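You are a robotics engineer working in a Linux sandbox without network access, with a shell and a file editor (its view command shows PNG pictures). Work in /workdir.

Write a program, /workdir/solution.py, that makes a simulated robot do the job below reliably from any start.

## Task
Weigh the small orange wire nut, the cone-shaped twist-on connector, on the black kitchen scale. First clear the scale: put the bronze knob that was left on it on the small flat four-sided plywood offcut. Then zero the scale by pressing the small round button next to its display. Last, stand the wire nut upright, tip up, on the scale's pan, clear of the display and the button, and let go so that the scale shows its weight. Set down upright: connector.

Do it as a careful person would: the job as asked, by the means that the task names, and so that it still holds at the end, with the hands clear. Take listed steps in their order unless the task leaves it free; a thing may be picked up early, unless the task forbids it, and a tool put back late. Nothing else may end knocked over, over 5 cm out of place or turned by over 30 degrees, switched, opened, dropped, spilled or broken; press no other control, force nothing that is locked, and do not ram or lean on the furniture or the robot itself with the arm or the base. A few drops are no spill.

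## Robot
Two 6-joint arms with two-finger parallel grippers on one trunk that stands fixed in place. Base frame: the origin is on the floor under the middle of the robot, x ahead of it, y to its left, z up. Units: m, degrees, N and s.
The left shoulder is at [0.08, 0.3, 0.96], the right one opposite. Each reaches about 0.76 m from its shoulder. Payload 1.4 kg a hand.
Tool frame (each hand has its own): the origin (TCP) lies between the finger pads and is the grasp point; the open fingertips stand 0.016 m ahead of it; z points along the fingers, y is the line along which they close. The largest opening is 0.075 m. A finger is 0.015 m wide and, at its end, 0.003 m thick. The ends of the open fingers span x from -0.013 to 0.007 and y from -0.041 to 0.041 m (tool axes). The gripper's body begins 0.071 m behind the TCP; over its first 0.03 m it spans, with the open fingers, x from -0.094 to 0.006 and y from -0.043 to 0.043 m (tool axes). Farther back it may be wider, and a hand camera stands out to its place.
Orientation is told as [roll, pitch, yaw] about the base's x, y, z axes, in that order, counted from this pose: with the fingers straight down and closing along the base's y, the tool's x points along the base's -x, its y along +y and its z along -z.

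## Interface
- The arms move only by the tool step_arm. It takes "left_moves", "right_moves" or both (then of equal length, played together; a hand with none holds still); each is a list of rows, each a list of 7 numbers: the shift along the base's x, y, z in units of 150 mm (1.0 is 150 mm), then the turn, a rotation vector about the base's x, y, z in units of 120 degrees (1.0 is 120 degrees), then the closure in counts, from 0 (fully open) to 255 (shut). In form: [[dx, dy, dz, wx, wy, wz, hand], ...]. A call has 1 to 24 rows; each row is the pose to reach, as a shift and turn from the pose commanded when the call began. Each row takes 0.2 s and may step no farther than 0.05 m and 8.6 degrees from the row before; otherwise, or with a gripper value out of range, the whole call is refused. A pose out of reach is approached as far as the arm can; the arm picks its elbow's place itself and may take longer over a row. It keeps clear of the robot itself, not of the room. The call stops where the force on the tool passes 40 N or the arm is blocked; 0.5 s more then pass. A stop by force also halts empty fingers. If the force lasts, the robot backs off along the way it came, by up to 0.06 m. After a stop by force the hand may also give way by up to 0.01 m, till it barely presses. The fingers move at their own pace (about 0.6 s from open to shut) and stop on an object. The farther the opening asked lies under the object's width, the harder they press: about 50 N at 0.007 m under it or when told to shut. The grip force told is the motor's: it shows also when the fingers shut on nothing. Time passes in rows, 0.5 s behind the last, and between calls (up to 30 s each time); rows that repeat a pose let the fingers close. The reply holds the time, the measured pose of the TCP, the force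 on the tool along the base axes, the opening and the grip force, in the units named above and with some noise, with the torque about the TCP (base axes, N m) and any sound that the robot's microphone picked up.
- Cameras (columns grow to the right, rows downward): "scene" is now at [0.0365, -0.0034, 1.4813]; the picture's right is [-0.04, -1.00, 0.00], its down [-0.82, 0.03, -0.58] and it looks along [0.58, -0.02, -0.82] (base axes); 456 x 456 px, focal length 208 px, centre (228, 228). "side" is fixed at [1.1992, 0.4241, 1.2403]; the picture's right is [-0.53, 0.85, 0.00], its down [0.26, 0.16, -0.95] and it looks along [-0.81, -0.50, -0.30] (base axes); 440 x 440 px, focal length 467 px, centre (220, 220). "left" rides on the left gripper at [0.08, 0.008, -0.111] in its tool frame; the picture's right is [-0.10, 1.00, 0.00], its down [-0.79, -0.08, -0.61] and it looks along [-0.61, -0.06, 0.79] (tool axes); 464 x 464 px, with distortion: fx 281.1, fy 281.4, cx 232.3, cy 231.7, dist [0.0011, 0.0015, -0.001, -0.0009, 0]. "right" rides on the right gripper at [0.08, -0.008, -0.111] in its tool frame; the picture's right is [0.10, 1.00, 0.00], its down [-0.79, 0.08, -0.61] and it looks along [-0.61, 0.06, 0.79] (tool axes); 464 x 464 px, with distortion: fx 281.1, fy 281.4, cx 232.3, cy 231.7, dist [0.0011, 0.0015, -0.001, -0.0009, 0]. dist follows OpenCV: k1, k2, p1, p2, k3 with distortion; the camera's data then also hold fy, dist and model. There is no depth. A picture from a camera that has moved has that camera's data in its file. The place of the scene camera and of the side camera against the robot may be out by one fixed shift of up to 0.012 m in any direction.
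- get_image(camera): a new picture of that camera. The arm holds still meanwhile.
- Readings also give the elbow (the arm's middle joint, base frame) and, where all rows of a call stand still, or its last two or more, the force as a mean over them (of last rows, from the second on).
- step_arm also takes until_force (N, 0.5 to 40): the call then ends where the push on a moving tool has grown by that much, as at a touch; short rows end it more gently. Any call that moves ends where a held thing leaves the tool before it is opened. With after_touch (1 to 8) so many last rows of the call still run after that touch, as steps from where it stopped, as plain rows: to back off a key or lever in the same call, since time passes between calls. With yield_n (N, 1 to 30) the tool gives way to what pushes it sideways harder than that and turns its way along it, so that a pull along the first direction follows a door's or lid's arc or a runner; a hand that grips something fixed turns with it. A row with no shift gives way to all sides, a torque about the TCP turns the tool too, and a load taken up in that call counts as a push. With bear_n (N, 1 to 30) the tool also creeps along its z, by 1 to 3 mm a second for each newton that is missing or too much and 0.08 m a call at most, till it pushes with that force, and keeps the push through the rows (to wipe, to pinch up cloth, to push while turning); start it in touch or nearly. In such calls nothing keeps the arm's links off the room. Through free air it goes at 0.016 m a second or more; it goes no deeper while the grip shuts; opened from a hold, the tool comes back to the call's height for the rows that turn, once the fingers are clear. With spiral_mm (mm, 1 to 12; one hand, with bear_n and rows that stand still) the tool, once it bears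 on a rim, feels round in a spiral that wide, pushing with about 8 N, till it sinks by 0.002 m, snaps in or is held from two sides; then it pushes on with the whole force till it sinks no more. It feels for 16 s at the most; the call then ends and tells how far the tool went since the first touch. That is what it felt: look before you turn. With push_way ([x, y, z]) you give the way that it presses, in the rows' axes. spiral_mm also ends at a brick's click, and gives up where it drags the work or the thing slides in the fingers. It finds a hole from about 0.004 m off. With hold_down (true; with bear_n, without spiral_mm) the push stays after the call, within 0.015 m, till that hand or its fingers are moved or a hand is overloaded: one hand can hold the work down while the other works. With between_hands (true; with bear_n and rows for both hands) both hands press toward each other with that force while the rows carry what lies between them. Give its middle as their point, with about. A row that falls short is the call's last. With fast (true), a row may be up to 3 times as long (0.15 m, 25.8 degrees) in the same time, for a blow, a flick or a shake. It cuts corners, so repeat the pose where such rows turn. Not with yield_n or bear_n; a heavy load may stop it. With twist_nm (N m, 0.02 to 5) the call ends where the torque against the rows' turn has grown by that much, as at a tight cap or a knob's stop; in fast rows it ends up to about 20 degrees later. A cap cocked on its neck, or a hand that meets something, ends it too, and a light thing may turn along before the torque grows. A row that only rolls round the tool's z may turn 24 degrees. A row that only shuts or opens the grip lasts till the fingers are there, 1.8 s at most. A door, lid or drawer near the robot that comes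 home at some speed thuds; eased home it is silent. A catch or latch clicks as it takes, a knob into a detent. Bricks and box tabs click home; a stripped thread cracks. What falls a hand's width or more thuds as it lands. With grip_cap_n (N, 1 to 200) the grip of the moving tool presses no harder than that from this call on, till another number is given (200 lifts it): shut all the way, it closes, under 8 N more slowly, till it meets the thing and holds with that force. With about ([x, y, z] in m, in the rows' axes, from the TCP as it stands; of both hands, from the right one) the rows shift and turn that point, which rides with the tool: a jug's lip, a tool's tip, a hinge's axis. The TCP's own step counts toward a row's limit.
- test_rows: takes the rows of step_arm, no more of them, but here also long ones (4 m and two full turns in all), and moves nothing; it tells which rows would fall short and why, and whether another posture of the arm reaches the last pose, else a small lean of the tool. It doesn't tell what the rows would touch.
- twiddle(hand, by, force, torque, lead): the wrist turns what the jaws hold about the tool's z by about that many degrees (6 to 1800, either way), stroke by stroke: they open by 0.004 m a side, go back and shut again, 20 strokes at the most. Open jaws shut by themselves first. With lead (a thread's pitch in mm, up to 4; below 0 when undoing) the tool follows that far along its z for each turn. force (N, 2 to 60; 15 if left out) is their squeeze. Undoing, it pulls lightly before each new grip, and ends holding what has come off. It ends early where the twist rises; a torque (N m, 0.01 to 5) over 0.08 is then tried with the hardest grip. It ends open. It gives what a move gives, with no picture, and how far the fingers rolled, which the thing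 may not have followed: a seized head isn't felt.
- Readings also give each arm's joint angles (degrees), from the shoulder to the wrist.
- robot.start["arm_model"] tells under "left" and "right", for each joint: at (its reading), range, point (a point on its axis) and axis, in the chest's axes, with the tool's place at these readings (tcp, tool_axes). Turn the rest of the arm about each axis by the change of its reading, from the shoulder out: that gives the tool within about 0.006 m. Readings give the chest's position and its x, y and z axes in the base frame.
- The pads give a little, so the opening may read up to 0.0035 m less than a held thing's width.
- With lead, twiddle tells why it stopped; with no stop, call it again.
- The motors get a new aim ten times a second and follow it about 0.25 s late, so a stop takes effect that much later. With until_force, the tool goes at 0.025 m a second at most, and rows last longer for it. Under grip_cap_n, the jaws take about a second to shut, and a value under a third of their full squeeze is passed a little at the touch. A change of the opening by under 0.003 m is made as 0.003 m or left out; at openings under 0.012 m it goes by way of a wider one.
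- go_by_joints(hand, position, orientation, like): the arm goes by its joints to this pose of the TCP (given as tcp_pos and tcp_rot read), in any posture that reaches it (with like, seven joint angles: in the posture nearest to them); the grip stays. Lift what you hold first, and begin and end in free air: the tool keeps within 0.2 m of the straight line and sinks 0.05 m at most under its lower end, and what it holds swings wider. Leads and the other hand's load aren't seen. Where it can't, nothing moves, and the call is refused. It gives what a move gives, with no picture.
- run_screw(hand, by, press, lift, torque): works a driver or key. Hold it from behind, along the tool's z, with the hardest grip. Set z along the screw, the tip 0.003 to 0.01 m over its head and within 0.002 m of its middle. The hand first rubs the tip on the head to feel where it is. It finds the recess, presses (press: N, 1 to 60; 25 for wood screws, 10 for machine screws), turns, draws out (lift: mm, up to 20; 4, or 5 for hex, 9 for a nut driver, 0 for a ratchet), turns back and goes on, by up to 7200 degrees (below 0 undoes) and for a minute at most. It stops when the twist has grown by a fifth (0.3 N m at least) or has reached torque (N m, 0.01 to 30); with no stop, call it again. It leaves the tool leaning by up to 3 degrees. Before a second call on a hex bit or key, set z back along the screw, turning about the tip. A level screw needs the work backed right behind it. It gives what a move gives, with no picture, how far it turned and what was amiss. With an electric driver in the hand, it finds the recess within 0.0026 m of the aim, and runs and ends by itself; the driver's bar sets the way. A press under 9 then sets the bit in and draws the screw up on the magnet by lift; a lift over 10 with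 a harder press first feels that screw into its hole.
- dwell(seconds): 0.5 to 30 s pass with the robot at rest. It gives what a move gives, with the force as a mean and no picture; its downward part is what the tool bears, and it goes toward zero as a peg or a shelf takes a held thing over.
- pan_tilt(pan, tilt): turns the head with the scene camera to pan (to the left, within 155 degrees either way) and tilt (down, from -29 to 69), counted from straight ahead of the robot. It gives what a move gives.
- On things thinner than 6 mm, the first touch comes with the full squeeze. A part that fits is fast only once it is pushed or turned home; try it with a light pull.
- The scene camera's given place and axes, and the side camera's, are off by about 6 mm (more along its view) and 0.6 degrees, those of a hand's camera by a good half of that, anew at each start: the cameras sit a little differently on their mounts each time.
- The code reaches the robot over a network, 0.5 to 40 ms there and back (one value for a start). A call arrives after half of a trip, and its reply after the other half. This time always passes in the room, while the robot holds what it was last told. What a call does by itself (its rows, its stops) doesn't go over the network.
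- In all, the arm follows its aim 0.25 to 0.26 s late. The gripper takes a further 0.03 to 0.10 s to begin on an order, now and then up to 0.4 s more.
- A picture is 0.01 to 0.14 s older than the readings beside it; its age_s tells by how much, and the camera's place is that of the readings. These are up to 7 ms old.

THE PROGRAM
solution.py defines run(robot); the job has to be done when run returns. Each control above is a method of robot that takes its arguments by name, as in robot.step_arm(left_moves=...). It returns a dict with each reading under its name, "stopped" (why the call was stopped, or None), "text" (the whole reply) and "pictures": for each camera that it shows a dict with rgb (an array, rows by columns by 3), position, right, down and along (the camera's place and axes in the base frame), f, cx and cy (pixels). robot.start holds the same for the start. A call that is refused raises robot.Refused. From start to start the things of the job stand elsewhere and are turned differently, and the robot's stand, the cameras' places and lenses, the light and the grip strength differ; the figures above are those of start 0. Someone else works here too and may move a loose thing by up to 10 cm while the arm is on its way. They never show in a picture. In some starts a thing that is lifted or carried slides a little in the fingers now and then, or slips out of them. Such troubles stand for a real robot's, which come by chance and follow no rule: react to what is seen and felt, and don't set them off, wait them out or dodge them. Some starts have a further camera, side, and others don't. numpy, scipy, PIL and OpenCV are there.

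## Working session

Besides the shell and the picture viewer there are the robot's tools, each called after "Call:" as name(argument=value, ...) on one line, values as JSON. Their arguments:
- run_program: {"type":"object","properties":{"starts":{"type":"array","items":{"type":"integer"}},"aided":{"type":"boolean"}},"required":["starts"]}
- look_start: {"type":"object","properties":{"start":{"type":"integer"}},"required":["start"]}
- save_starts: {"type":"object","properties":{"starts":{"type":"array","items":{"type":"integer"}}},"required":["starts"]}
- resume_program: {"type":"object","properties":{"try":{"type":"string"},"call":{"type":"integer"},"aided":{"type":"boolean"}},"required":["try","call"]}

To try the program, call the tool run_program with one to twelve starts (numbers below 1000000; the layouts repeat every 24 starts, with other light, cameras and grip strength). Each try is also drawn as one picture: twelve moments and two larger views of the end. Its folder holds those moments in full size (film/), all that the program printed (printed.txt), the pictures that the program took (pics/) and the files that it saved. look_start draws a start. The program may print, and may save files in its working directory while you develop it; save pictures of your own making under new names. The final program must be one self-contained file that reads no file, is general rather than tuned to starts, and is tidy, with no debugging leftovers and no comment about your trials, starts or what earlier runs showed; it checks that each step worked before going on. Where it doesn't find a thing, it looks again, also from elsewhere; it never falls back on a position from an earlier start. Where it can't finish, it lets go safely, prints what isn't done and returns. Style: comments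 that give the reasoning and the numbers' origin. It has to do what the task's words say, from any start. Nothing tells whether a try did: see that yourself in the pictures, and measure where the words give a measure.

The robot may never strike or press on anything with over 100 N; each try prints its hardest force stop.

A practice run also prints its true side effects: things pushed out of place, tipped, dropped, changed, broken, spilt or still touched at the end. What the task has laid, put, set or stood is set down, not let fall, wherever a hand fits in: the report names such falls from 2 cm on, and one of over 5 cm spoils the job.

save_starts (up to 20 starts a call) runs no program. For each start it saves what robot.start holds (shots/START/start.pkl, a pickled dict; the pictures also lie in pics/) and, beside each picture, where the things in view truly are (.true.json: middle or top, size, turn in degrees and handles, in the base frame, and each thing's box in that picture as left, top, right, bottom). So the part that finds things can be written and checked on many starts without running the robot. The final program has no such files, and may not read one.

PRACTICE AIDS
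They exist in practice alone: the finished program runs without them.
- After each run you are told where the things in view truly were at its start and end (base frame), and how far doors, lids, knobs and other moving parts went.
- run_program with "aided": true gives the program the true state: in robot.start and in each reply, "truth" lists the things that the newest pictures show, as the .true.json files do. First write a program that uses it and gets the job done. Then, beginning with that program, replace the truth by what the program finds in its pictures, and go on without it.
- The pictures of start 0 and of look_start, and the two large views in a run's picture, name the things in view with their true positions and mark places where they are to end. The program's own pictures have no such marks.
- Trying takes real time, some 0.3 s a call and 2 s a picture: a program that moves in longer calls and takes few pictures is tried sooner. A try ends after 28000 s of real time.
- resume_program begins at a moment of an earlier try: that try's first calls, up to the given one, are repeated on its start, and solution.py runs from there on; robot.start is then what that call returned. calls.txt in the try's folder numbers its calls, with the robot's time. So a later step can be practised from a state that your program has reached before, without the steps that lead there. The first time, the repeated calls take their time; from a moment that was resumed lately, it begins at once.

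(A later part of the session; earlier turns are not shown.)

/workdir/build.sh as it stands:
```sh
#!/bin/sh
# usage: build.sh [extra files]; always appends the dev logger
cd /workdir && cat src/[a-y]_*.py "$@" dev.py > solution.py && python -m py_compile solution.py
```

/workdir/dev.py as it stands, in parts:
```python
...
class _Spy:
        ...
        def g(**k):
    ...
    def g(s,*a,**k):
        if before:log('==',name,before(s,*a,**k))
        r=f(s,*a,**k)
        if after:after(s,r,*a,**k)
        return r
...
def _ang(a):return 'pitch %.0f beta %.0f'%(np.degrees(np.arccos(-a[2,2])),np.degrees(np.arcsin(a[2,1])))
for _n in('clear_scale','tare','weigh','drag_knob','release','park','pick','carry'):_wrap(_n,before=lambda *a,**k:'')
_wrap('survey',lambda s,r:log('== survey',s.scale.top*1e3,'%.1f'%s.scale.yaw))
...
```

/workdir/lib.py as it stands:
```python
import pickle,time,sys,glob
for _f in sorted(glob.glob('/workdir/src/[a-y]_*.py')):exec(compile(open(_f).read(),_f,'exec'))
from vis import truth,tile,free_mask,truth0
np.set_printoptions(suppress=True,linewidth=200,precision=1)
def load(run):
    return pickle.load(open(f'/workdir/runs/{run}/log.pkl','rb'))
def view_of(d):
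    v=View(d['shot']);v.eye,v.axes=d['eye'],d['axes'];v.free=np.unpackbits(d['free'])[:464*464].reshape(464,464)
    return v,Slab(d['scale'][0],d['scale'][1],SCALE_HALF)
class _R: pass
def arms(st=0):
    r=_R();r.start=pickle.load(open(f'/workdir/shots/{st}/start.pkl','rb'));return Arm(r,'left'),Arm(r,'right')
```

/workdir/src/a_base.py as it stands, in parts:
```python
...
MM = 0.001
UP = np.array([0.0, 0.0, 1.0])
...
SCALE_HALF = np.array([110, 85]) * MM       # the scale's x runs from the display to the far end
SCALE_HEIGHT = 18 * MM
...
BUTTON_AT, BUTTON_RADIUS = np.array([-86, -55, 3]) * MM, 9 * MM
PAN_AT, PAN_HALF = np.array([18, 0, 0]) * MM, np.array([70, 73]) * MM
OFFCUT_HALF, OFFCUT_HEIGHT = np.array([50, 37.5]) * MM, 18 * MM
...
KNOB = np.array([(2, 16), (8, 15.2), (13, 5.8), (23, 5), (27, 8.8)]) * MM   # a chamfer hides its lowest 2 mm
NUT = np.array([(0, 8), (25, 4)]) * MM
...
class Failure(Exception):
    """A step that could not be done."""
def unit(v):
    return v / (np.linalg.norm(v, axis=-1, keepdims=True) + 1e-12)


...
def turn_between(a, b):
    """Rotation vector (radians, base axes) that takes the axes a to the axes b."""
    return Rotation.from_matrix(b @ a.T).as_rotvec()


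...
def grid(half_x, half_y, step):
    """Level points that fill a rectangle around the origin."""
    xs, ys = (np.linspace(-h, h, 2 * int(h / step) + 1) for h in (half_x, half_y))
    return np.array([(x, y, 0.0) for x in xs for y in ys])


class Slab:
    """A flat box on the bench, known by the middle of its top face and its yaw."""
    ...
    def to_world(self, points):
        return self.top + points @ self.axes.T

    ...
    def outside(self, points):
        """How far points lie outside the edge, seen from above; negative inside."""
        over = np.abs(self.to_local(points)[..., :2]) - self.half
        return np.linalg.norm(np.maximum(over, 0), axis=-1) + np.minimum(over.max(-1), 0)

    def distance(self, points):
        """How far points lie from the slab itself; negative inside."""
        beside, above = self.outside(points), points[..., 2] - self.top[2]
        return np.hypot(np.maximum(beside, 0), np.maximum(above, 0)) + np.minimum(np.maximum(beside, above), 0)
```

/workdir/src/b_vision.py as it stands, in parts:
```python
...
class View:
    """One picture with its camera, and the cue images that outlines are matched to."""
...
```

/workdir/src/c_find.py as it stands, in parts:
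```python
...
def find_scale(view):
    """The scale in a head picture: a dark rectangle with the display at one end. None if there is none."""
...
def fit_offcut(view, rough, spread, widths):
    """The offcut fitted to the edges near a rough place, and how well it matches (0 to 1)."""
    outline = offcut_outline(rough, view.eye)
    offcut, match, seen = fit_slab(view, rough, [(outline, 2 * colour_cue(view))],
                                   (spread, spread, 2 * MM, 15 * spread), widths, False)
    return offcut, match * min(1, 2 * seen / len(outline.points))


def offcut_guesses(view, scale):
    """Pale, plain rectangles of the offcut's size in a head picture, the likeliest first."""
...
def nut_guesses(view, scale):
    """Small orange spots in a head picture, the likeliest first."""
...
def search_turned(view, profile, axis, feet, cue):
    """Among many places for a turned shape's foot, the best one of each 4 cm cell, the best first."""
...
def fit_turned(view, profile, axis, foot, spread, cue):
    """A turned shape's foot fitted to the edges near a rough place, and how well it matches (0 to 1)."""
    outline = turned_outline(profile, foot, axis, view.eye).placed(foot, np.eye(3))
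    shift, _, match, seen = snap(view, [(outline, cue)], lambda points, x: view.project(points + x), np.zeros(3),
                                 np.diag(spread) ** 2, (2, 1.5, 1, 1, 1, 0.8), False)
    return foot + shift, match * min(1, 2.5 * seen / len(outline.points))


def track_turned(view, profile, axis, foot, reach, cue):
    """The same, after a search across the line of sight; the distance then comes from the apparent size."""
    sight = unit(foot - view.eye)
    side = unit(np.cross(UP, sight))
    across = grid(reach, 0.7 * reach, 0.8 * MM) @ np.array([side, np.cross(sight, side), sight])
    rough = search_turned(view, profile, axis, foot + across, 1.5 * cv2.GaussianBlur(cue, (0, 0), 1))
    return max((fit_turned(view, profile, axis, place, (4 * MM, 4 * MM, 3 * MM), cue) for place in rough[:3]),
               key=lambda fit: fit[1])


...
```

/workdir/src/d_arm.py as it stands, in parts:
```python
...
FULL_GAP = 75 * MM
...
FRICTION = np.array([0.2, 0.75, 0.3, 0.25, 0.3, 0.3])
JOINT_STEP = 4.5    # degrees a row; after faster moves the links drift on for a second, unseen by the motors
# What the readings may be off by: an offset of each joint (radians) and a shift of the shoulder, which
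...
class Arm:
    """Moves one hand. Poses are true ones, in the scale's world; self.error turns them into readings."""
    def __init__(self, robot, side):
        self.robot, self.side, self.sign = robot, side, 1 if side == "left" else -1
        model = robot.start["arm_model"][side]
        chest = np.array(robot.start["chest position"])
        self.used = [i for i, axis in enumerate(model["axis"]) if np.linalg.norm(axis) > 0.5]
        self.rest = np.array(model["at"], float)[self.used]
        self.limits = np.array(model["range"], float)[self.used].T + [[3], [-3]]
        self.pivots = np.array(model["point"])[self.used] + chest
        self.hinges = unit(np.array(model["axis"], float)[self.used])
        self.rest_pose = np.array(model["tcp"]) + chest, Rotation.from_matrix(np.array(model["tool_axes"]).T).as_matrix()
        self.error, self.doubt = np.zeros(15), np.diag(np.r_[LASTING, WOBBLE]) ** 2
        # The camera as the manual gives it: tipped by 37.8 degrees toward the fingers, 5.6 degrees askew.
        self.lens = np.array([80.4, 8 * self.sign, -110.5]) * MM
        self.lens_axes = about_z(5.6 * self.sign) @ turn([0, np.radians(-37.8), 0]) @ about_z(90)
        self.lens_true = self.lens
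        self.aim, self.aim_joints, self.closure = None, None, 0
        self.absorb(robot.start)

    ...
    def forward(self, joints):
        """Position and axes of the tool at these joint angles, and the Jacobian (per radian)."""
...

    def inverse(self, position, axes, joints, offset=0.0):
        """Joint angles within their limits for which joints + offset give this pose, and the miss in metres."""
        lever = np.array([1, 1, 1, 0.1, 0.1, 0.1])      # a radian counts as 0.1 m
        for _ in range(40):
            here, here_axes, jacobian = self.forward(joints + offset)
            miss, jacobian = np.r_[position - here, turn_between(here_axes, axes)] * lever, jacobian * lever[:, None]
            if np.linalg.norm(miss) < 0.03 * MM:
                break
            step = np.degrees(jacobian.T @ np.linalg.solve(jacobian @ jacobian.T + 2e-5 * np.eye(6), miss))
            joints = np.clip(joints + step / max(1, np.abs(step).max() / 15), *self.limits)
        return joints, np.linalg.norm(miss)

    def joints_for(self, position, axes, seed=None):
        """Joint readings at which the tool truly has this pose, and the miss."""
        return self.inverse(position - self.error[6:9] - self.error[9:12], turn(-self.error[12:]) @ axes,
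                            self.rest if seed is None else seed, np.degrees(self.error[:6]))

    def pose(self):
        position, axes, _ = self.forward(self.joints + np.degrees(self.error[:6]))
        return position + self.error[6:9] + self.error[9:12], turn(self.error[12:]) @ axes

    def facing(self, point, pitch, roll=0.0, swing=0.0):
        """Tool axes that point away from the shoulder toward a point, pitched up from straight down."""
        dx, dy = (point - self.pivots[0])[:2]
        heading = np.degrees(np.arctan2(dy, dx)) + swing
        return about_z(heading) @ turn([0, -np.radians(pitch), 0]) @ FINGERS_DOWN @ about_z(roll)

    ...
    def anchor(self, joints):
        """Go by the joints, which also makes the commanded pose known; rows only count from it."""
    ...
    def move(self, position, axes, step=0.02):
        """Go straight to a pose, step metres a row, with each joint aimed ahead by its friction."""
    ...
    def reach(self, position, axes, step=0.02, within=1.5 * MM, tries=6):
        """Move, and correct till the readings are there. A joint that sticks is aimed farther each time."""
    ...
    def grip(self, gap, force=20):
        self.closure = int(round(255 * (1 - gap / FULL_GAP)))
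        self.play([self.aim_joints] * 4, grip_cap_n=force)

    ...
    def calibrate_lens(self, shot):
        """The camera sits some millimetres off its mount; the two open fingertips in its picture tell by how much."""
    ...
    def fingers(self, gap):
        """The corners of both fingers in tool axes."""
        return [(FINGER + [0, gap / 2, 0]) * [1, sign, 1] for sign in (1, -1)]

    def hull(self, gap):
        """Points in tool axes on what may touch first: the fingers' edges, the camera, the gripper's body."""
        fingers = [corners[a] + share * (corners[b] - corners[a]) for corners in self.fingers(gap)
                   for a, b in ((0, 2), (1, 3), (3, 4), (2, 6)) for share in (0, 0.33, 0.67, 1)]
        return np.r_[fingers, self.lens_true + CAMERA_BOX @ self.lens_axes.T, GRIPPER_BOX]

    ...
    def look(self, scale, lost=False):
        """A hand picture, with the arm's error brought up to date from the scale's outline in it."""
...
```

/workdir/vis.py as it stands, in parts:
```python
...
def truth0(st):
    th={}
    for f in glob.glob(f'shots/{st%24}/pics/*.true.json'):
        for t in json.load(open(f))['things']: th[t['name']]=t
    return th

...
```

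View /workdir/v/m.png

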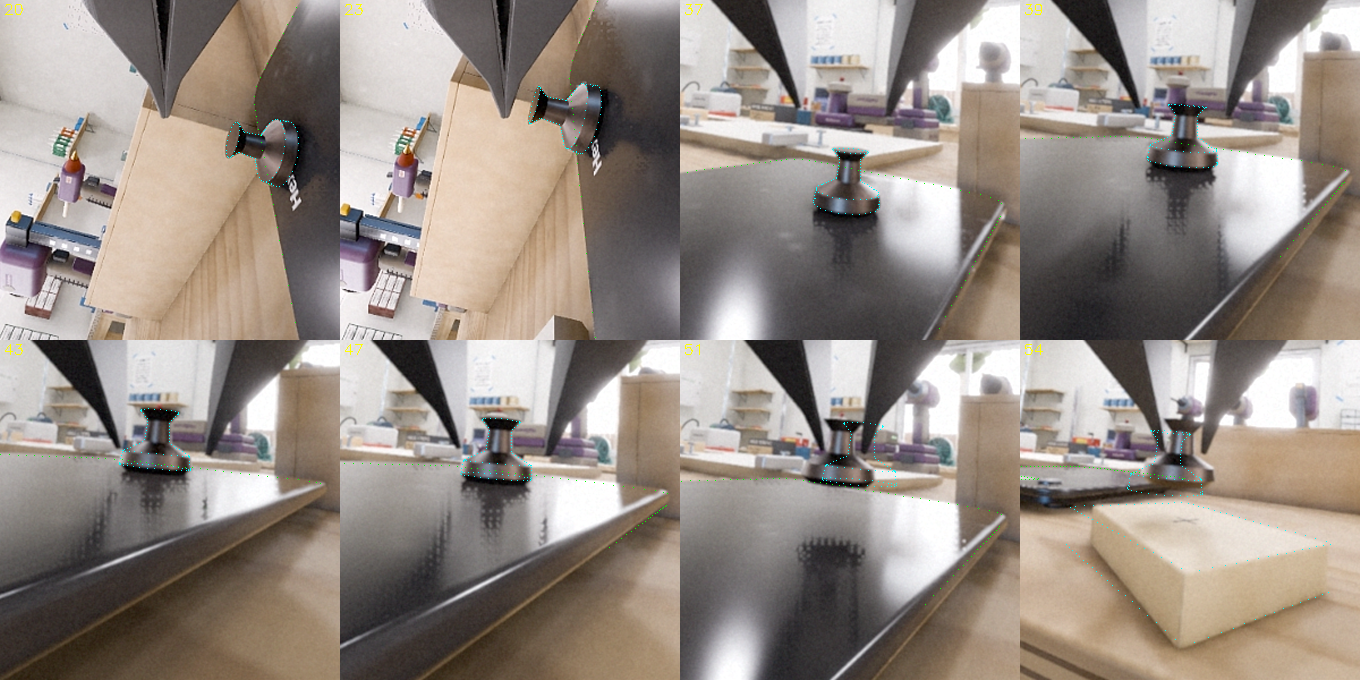

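```bash
cd /workdir; python - <<'E'
s=open('src/d_arm.py').read()
old=s[s.index("    def inverse("):s.index("    def joints_for(")]
new='''    def inverse(self, position, axes, joints, offset=0.0, limits=(-360, 360)):
        """Joint angles within the limits for which joints + offset come nearest to this pose, and the miss."""
        lever = np.array([1, 1, 1, 0.1, 0.1, 0.1])      # a radian counts as 0.1 m
        joints = np.clip(joints, *limits)
        for _ in range(40):
            here, here_axes, jacobian = self.forward(joints + offset)
            miss, jacobian = np.r_[position - here, turn_between(here_axes, axes)] * lever, jacobian * lever[:, None]
            for _ in range(2):      # the second time without the joints that are at a limit
                step = np.degrees(jacobian.T @ np.linalg.solve(jacobian @ jacobian.T + 2e-5 * np.eye(6), miss))
                jacobian[:, (joints <= limits[0]) & (step < 0) | (joints >= limits[1]) & (step > 0)] = 0
            if np.abs(step).max() < 0.003:
                break
            joints = np.clip(joints + step / max(1, np.abs(step).max() / 15), *limits)
        return joints, np.linalg.norm(miss)

'''
s=s.replace(old,new)
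s=s.replace("self.rest if seed is None else seed, np.degrees(self.error[:6]))","self.rest if seed is None else seed, np.degrees(self.error[:6]), self.limits)")
s=s.replace('''        self.pivots = np.array''','''        self.limits[0, ELBOW] = LEAST_BEND
        self.pivots = np.array''')
s=s.replace('''JOINT_STEP =''','''ELBOW, LEAST_BEND = 2, 31   # with a straighter elbow the arm no longer follows its rows truly
JOINT_STEP =''')
open('src/d_arm.py','w').write(s)

s=open('src/c_find.py').read()
s=s.replace('''(4 * MM, 4 * MM, 3 * MM), cue) for place in rough[:3]),
               key''','''(4 * MM, 4 * MM, 3 * MM), cue)
                for place in [foot] + rough[:3]), key''')
open('src/c_find.py','w').write(s)
E
cat > src/e_job.py <<'E'
# ---------------------------------------------------------------- the job

class Thing:
    """A loose thing: its shape, the cue that shows it best, and the ways to take it."""

    def __init__(self, name, profile, cue, hold, openings, tilts):
        self.name, self.profile, self.cue = name, profile, cue
        self.hold, self.openings, self.tilts = hold, openings, tilts


THE_KNOB = Thing("knob", KNOB, colour_cue, 24 * MM, (40 * MM,), (0,))
THE_NUT = Thing("wire nut", NUT, nut_cue, 21 * MM, (34 * MM, 25 * MM), (0, 15, 30, 40))
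PAD = np.array([0, 0, 6]) * MM          # where a thing is held, in tool axes: 10 mm behind the fingertips
FINGERTIP = np.array([7, 0, 16]) * MM   # the lowest corner of the shut fingers
HOVER = 38 * MM                         # this far above a grasp, the whole hand passes over knob and nut
MATCH = 0.4
NEAR_PAN = np.array([-35, -40, 0]) * MM  # a place on the pan that both arms reach


def lifted(position, axes, height):
    """A hand's place raised, and drawn back a little so that the elbow needn't stretch for it."""
    return position + height * (UP - 0.4 * unit(axes[:, 2] * [1, 1, 0]))


class Load:
    """A thing in a hand, with its foot and axis in tool axes."""

    def __init__(self, arm, thing, foot, axis):
        position, axes = arm.pose()
        self.arm, self.thing = arm, thing
        # The pads bring it into the middle and square to them.
        self.foot, self.axis = (foot - position) @ axes * [1, 0, 1], unit(axis @ axes * [1, 0, 1])

    def held(self):
        return self.arm.gap > 4 * MM

    def where(self):
        position, axes = self.arm.pose()
        return position + axes @ self.foot, axes @ self.axis

    def check(self, view):
        """Notice if it has slid in the fingers."""
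        (foot, axis), (position, axes) = self.where(), self.arm.pose()
        foot, match = track_turned(view, self.thing.profile, axis, foot, 8 * MM, self.thing.cue(view))
        if match > MATCH - 0.05:
            self.foot = (foot - position) @ axes * [1, 0, 1]


class Job:
    def __init__(self, robot):
        self.robot = robot
        self.left, self.right = self.arms = Arm(robot, "left"), Arm(robot, "right")
        self.scale = self.offcut = self.head_view = None
        for arm in self.arms:
            arm.calibrate_lens(robot.start["pictures"][arm.side])
            raised = arm.pose()[0] + [-0.01, 0, 0.1]
            arm.anchor(arm.joints_for(raised, arm.facing(raised, 10))[0])

    # -- the room

    def park(self, arm):
        """Out of the head camera's way, clear of everything on the bench."""
        place = np.array([0.42, 0.47 * arm.sign, 1.05])
        if np.linalg.norm(arm.pose()[0] - place) > 0.05:
            arm.move(place, arm.facing(place, 25), 0.035)

    def survey(self):
        for arm in self.arms:
            self.park(arm)
        for pan, tilt in ((0, 45), (12, 52), (-12, 38)):
            self.robot.pan_tilt(pan=pan, tilt=tilt)
            self.head_view = View(self.robot.get_image(camera="scene")["pictures"]["scene"])
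            self.scale = find_scale(self.head_view)
            if self.scale:
                return
        raise Failure("the scale is nowhere to be seen")

    def slabs(self):
        return [slab for slab in (self.scale, self.offcut) if slab]

    def on_ground(self, points):
        """The points put down on what lies under them."""
        height = self.scale.top[2] - SCALE_HEIGHT
        for slab in self.slabs():
            height = np.where(slab.outside(points) < 0, slab.top[2], height)
        return points + (height - points[..., 2])[..., None] * UP

    def clearance(self, points):
        bench = self.scale.top[2] - SCALE_HEIGHT
        return min(points[:, 2].min() - bench, *(slab.distance(points).min() for slab in self.slabs()))

    def cheapest(self, arm, options, limit):
        """The best of (cost, position, axes, gap, ...), counting tight room and a stretched elbow as costs.

        None if nothing costs less than the limit.
        """
        rated, best = [], None
        for option in options:
            cost, position, axes, gap = option[:4]
            room = self.clearance(position + arm.hull(gap) @ axes.T)
            rated.append((cost + (max(0, 7 * MM - room) / (3 * MM)) ** 2, option))
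        for cost, option in sorted(rated, key=lambda item: item[0]):
            if cost >= limit:
                break
            joints, miss = arm.joints_for(*option[1:3])
            cost += (max(0, 50 - joints[ELBOW]) / 14) ** 2
            if miss < 0.1 * MM and cost < limit:
                best, limit = option[1:], cost
        return best

    # -- looking

    def overlook(self, arm, point, swing=0):
        """A hand picture from where all within 13 cm of the point shows below the fingertips."""
        options = []
        for pitch, back in product(range(40, 62, 3), (0.125, 0.15, 0.18)):
            axes = arm.facing(point, pitch, 0, swing)
            position = point - back * unit(axes[:, 2] * [1, 1, 0]) + 0.125 * UP
            options.append((pitch / 10 + back * 10, position, axes, FULL_GAP))
        plan = self.cheapest(arm, options, 20)
        if not plan:
            raise Failure("the arm can't get near enough for a look")
        arm.move(*plan[:2], 0.03)
        view = arm.look(self.scale, lost=True)
        if view.match < 0.5 and view.seen > 60:     # the links may not have come to rest yet
            self.robot.dwell(seconds=1)
            view = arm.look(self.scale, lost=True)
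        return view

    def take_bearings(self, arm):
        if self.overlook(arm, self.scale.top).match < 0.5:
            raise Failure("the scale is not where it was seen")

    def find_offcut(self):
        self.offcut = None
        for rough in offcut_guesses(self.head_view, self.scale):
            view = self.overlook(self.right, rough.top)
            offcut, match = fit_offcut(view, rough, 8 * MM, (6, 4, 3, 2, 1.5, 1, 1, 1))
            if match > MATCH:
                self.offcut = offcut
                return
        raise Failure("the offcut is nowhere to be seen")

    def spot(self, view, thing, around, radius):
        """The best match for the thing within a radius of a point in this picture."""
        feet = around + grid(radius, radius, 2 * MM)
        feet = self.on_ground(feet[np.linalg.norm(feet - around, axis=1) <= radius])
        cue = thing.cue(view)
        rough = search_turned(view, thing.profile, UP, feet, 1.5 * cv2.GaussianBlur(cue, (0, 0), 1))
        return max((fit_turned(view, thing.profile, UP, foot, (5 * MM, 5 * MM, 3 * MM), cue) for foot in rough[:6]),
                   key=lambda fit: fit[1])

    def find(self, arm, thing, around):
        for swing in (0, 20, -20):
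            foot, match = self.spot(self.overlook(arm, around, swing), thing, around, 0.135)
            if match > MATCH:
                return foot
        raise Failure(f"the {thing.name} is nowhere to be seen")

    def track(self, arm, thing, foot):
        view = arm.look(self.scale)
        foot, match = track_turned(view, thing.profile, UP, foot, 12 * MM, thing.cue(view))
        return foot if match > MATCH - 0.05 else None

    # -- handling

    def plan_grasp(self, arm, thing, foot, limit):
        foot, options = self.on_ground(foot), []
        for pitch, tilt, swing in product(range(38, 72, 2), thing.tilts, (0, 20, -20)):
            if tilt < pitch - 20:
                roll = arm.sign * np.degrees(np.arcsin(np.sin(np.radians(tilt)) / np.sin(np.radians(pitch))))
                axes = arm.facing(foot, pitch, roll, swing)
                for higher, gap in product((0, 3, 6), thing.openings):
                    cost = abs(pitch - 48) / 20 + tilt / 8 + abs(swing) / 20 + higher / 4 + (gap < thing.openings[0])
                    options.append((cost, foot + (thing.hold + higher * MM) * UP - axes @ PAD, axes, gap))
        plan = self.cheapest(arm, options, limit)
        return plan and (plan[0] - foot, *plan[1:])

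    def close_in(self, arm, thing, foot, offset, axes, heights):
        """Come down to foot + offset by stages, following the thing. None if it's no longer there."""
        for height in heights:
            arm.reach(lifted(foot + offset, axes, height), axes, 0.02 if height >= HOVER else 0.008,
                      within=2 * MM + height / 8, tries=3)
            foot = self.track(arm, thing, foot)
            if foot is None:
                self.withdraw(arm)
                break
            if height == heights[-1] and np.linalg.norm(lifted(foot + offset, axes, height) - arm.pose()[0]) < 3 * MM:
                break
        return foot

    def withdraw(self, arm):
        position, axes = arm.pose()
        arm.move(lifted(position, axes, 0.045), axes, 0.012)

    def pick(self, arm, thing, foot, plan):
        """The load in the hand, or None if the thing wasn't caught."""
        offset, axes, gap = plan
        arm.grip(gap)
        foot = self.close_in(arm, thing, foot, offset, axes, (HOVER, 12 * MM, 0, 0, 0))
        if foot is None:
            return None
        arm.grip(0)
        load = Load(arm, thing, foot, UP)
        if load.held():
            return load
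        self.release(arm)
        return None

    def plan_place(self, load, spots):
        options = []
        for (cost, spot), pitch in product(spots, range(34, 64, 2)):
            axes = load.arm.facing(spot, pitch)
            lean = np.degrees(np.arccos(min(1, axes[2] @ load.axis)))
            options.append((cost + (lean / 5) ** 2, spot - axes @ load.foot, axes, 30 * MM, spot))
        plan = self.cheapest(load.arm, options, 40)
        if not plan:
            raise Failure(f"the place for the {load.thing.name} is out of reach")
        return plan[3], plan[1]

    def carry(self, load, spot, axes):
        """Bring a load over a spot, low enough not to fall far. Returns a picture from there; None if it got lost."""
        arm, level = load.arm, self.scale.top[2] + 14 * MM
        for place, turned in ((load.where()[0], arm.pose()[1]), (spot, axes)):
            arm.reach(lifted(place - turned @ load.foot, turned, level - place[2]), turned, 0.012, within=4 * MM, tries=3)
            if not load.held():
                return None
            view = arm.look(self.scale)
            load.check(view)
        return view

    def set_down(self, load, spot, axes):
        """The soft arm, aimed 3 mm too low, presses with about 1 N: the thing stands before it's let go."""
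        load.arm.reach(spot - axes @ load.foot + 4 * MM * UP, axes, 0.005, within=2.5 * MM, tries=3)
        load.arm.reach(spot - axes @ load.foot - 3 * MM * UP, axes, 0.003, tries=2)

    def release(self, arm):
        arm.grip(34 * MM)
        self.withdraw(arm)

    def drag_knob(self, foot):
        """Pull a knob that is too far to be gripped nearer, with the flat of a finger on its top."""
        for arm in sorted(self.arms, key=lambda arm: np.linalg.norm(foot - arm.pivots[0])):
            options = []
            for pitch, depth in product((70, 74, 78), (8 * MM, 12 * MM)):
                axes = arm.facing(foot, pitch, 74 * arm.sign)
                options.append(((depth - 8 * MM) / (4 * MM) + (78 - pitch) / 16,
                                foot + 33 * MM * UP - depth * axes[:, 2], axes, 0))
            plan = self.cheapest(arm, options, 15)
            if plan:
                break
        else:
            raise Failure("the knob is out of reach")
        offset, axes = plan[0] - foot, plan[1]
        if arm is self.left:
            self.park(self.right)
            self.take_bearings(arm)
        arm.grip(0)
        foot = self.close_in(arm, THE_KNOB, foot, offset, axes, (HOVER, 8 * MM, 8 * MM, 8 * MM))
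        if foot is not None:
            pressed, way = foot + offset - 9 * MM * UP, self.scale.to_world(NEAR_PAN) - foot
            way = unit(way * [1, 1, 0]) * min(np.linalg.norm(way), 0.1)
            arm.reach(pressed, axes, 0.004, tries=2)
            arm.move(pressed + way, axes, 0.005)
            self.withdraw(arm)
        if arm is self.left:
            self.overlook(arm, self.scale.top)
            self.park(arm)

    # -- the three steps

    def clear_scale(self):
        arm = self.right
        self.survey()
        self.take_bearings(arm)
        self.find_offcut()
        around = self.scale.top
        for _ in range(8):
            foot = self.find(arm, THE_KNOB, around)
            if self.offcut.outside(foot) < -KNOB[0, 1]:
                return
            around = self.scale.top if self.scale.outside(foot) < 0 else foot
            plan = self.plan_grasp(arm, THE_KNOB, foot, 4)
            if not plan:
                self.drag_knob(foot)
                continue
            load = self.pick(arm, THE_KNOB, foot, plan)
            if not load:
                continue
            spot, axes = self.plan_place(load, [(0, self.offcut.top)])
            view = self.carry(load, spot, axes)
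            if view:
                offcut, match = fit_offcut(view, self.offcut, 6 * MM, (6, 4, 3, 2, 1.5, 1, 1, 1))
                if match > MATCH:
                    self.offcut = offcut
                self.set_down(load, self.offcut.top, axes)
            around = self.on_ground(arm.pose()[0])
            self.release(arm)
        raise Failure("the knob could not be brought over")

    def tare(self):
        arm, button = self.right, self.scale.to_world(BUTTON_AT)
        self.take_bearings(arm)
        options = [(abs(pitch - 36) / 10, lifted(button - axes @ FINGERTIP, axes, 0.03), axes, 0)
                   for pitch in range(30, 56, 2) for axes in [arm.facing(button, pitch)]]
        plan = self.cheapest(arm, options, 10)
        if not plan:
            raise Failure("the button is out of reach")
        axes = plan[1]
        touch = button - axes @ FINGERTIP
        arm.grip(0)
        arm.move(*plan[:2])
        for depth in (4 * MM, 9 * MM, 15 * MM):
            for _ in range(2):
                arm.look(self.scale)
                arm.reach(touch + 12 * MM * UP, axes, 0.006, within=2.5 * MM, tries=3)
            arm.move(touch - depth * UP, axes, 0.003)
            clicked = "click" in arm.reply["text"]
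            arm.move(*plan[:2], 0.01)
            if clicked:
                return
        raise Failure("the button did not click")

    def weigh(self):
        arm = self.left
        self.survey()
        self.take_bearings(arm)
        guesses = nut_guesses(self.head_view, self.scale)
        if not guesses:
            raise Failure("the wire nut is nowhere to be seen")
        around, pan = guesses[0], Slab(self.scale.to_world(PAN_AT), self.scale.yaw, PAN_HALF)
        spots = [((np.linalg.norm(at) / (30 * MM)) ** 2, pan.to_world(at)) for at in grid(45 * MM, 45 * MM, 15 * MM)]
        for _ in range(8):
            around = foot = self.find(arm, THE_NUT, around)
            if pan.outside(foot) < -15 * MM:
                return
            plan = self.plan_grasp(arm, THE_NUT, foot, 15)
            if not plan:
                raise Failure("the wire nut is out of reach")
            load = self.pick(arm, THE_NUT, foot, plan)
            if not load:
                continue
            spot, axes = self.plan_place(load, spots)
            if self.carry(load, spot, axes):
                self.set_down(load, spot, axes)
            around = self.on_ground(arm.pose()[0])
            self.release(arm)
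        raise Failure("the wire nut could not be stood on the pan")


def run(robot):
    job = Job(robot)
    try:
        job.clear_scale()
        job.tare()
        job.weigh()
    except Failure as why:
        print("Not done:", why)
    for arm in job.arms:
        job.park(arm)
E
sed -i "s/^_wrap('plan_place'.*/_wrap('plan_place',lambda s,r,load,*a:log('== place',load.arm.side,_ang(r[1]),r[0]*1e3))/; s/,'release','park','pick'/,'release','pick'/" dev.py; ./build.sh
cat > t20.py <<'E'
from lib import *
J=Job.__new__(Job);J.left,J.right=J.arms=arms(0)
ang=lambda a:'p%.0f b%.0f'%(np.degrees(np.arccos(-a[2,2])),np.degrees(np.arcsin(a[2,1])))
for st in range(24):
    t=truth0(st);g=lambda n:np.array(t[n]['centre'])
    J.scale=Slab(g('kitchen scale')+[0,0,.009],0,SCALE_HALF);J.offcut=Slab(g('plywood offcut')+[0,0,.009],t['plywood offcut']['yaw'],OFFCUT_HALF)
    out=[];t0=time.time()
    for arm,th,f,lim in((J.right,THE_KNOB,g('bronze cabinet knob')-[0,0,.0135],4),(J.left,THE_NUT,g('wire connector')-[0,0,.0125],15)):
        p=J.plan_grasp(arm,th,f,lim)
        out.append(p and '%s h%.0f g%.0f room %.0f elb %.0f'%(ang(p[1]),(p[0]+p[1]@PAD)[2]*1e3,p[2]*1e3,J.clearance(f+p[0]+arm.hull(p[2])@p[1].T)*1e3,arm.joints_for(f+p[0],p[1])[0][2]))
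    print(st,out,'%.1fs'%(time.time()-t0))
E
python t20.py
```

```text
0 ['p58 b0 h24 g40 room 5 elb 41', 'p48 b0 h21 g34 room 9 elb 51'] 0.2s
1 ['p48 b0 h24 g40 room 12 elb 71', 'p48 b0 h21 g34 room 9 elb 80'] 0.2s
2 ['p50 b0 h24 g40 room 12 elb 51', 'p48 b0 h21 g34 room 9 elb 68'] 0.1s
3 ['p50 b0 h24 g40 room 12 elb 50', 'p54 b0 h21 g34 room 7 elb 44'] 0.2s
4 ['p48 b0 h24 g40 room 12 elb 52', 'p56 b0 h24 g34 room 7 elb 40'] 0.3s
5 [None, 'p52 b0 h21 g34 room 9 elb 47'] 0.6s
6 ['p50 b0 h24 g40 room 12 elb 51', 'p48 b0 h21 g34 room 4 elb 85'] 0.1s
7 ['p56 b0 h24 g40 room 12 elb 50', 'p50 b0 h21 g34 room 9 elb 46'] 0.2s
8 ['p52 b0 h24 g40 room 12 elb 52', 'p50 b0 h21 g34 room 9 elb 49'] 0.2s
9 ['p54 b0 h24 g40 room 12 elb 50', 'p48 b0 h21 g34 room 9 elb 51'] 0.2s
10 ['p50 b0 h24 g40 room 12 elb 47', 'p48 b0 h21 g34 room 9 elb 74'] 0.1s
11 [None, 'p48 b0 h21 g34 room 9 elb 68'] 0.4s
12 ['p48 b0 h24 g40 room 12 elb 53', 'p48 b0 h21 g25 room 5 elb 84'] 0.1s
13 ['p56 b0 h24 g40 room 9 elb 50', 'p48 b0 h21 g34 room 9 elb 77'] 0.2s
14 ['p50 b0 h24 g40 room 12 elb 47', 'p52 b0 h21 g34 room 9 elb 48'] 0.2s
15 ['p58 b0 h24 g40 room 8 elb 48', 'p48 b0 h21 g34 room 9 elb 74'] 0.2s
16 ['p48 b0 h24 g40 room 12 elb 72', 'p54 b0 h21 g34 room 9 elb 49'] 0.2s
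17 [None, 'p66 b40 h27 g34 room 5 elb 34'] 2.1s
18 ['p56 b0 h24 g40 room 8 elb 44', 'p48 b0 h21 g34 room 9 elb 87'] 0.2s
19 ['p48 b0 h24 g40 room 12 elb 48', 'p48 b0 h21 g34 room 9 elb 101'] 0.1s
20 ['p58 b0 h24 g40 room 12 elb 50', 'p48 b0 h21 g34 room 9 elb 102'] 0.2s
21 [None, 'p48 b0 h21 g34 room 9 elb 87'] 0.4s
22 ['p50 b0 h24 g40 room 12 elb 49', 'p48 b0 h21 g34 room 9 elb 76'] 0.1s
23 ['p54 b0 h24 g40 room 12 elb 50', 'p48 b0 h21 g34 room 9 elb 84'] 0.2s
```

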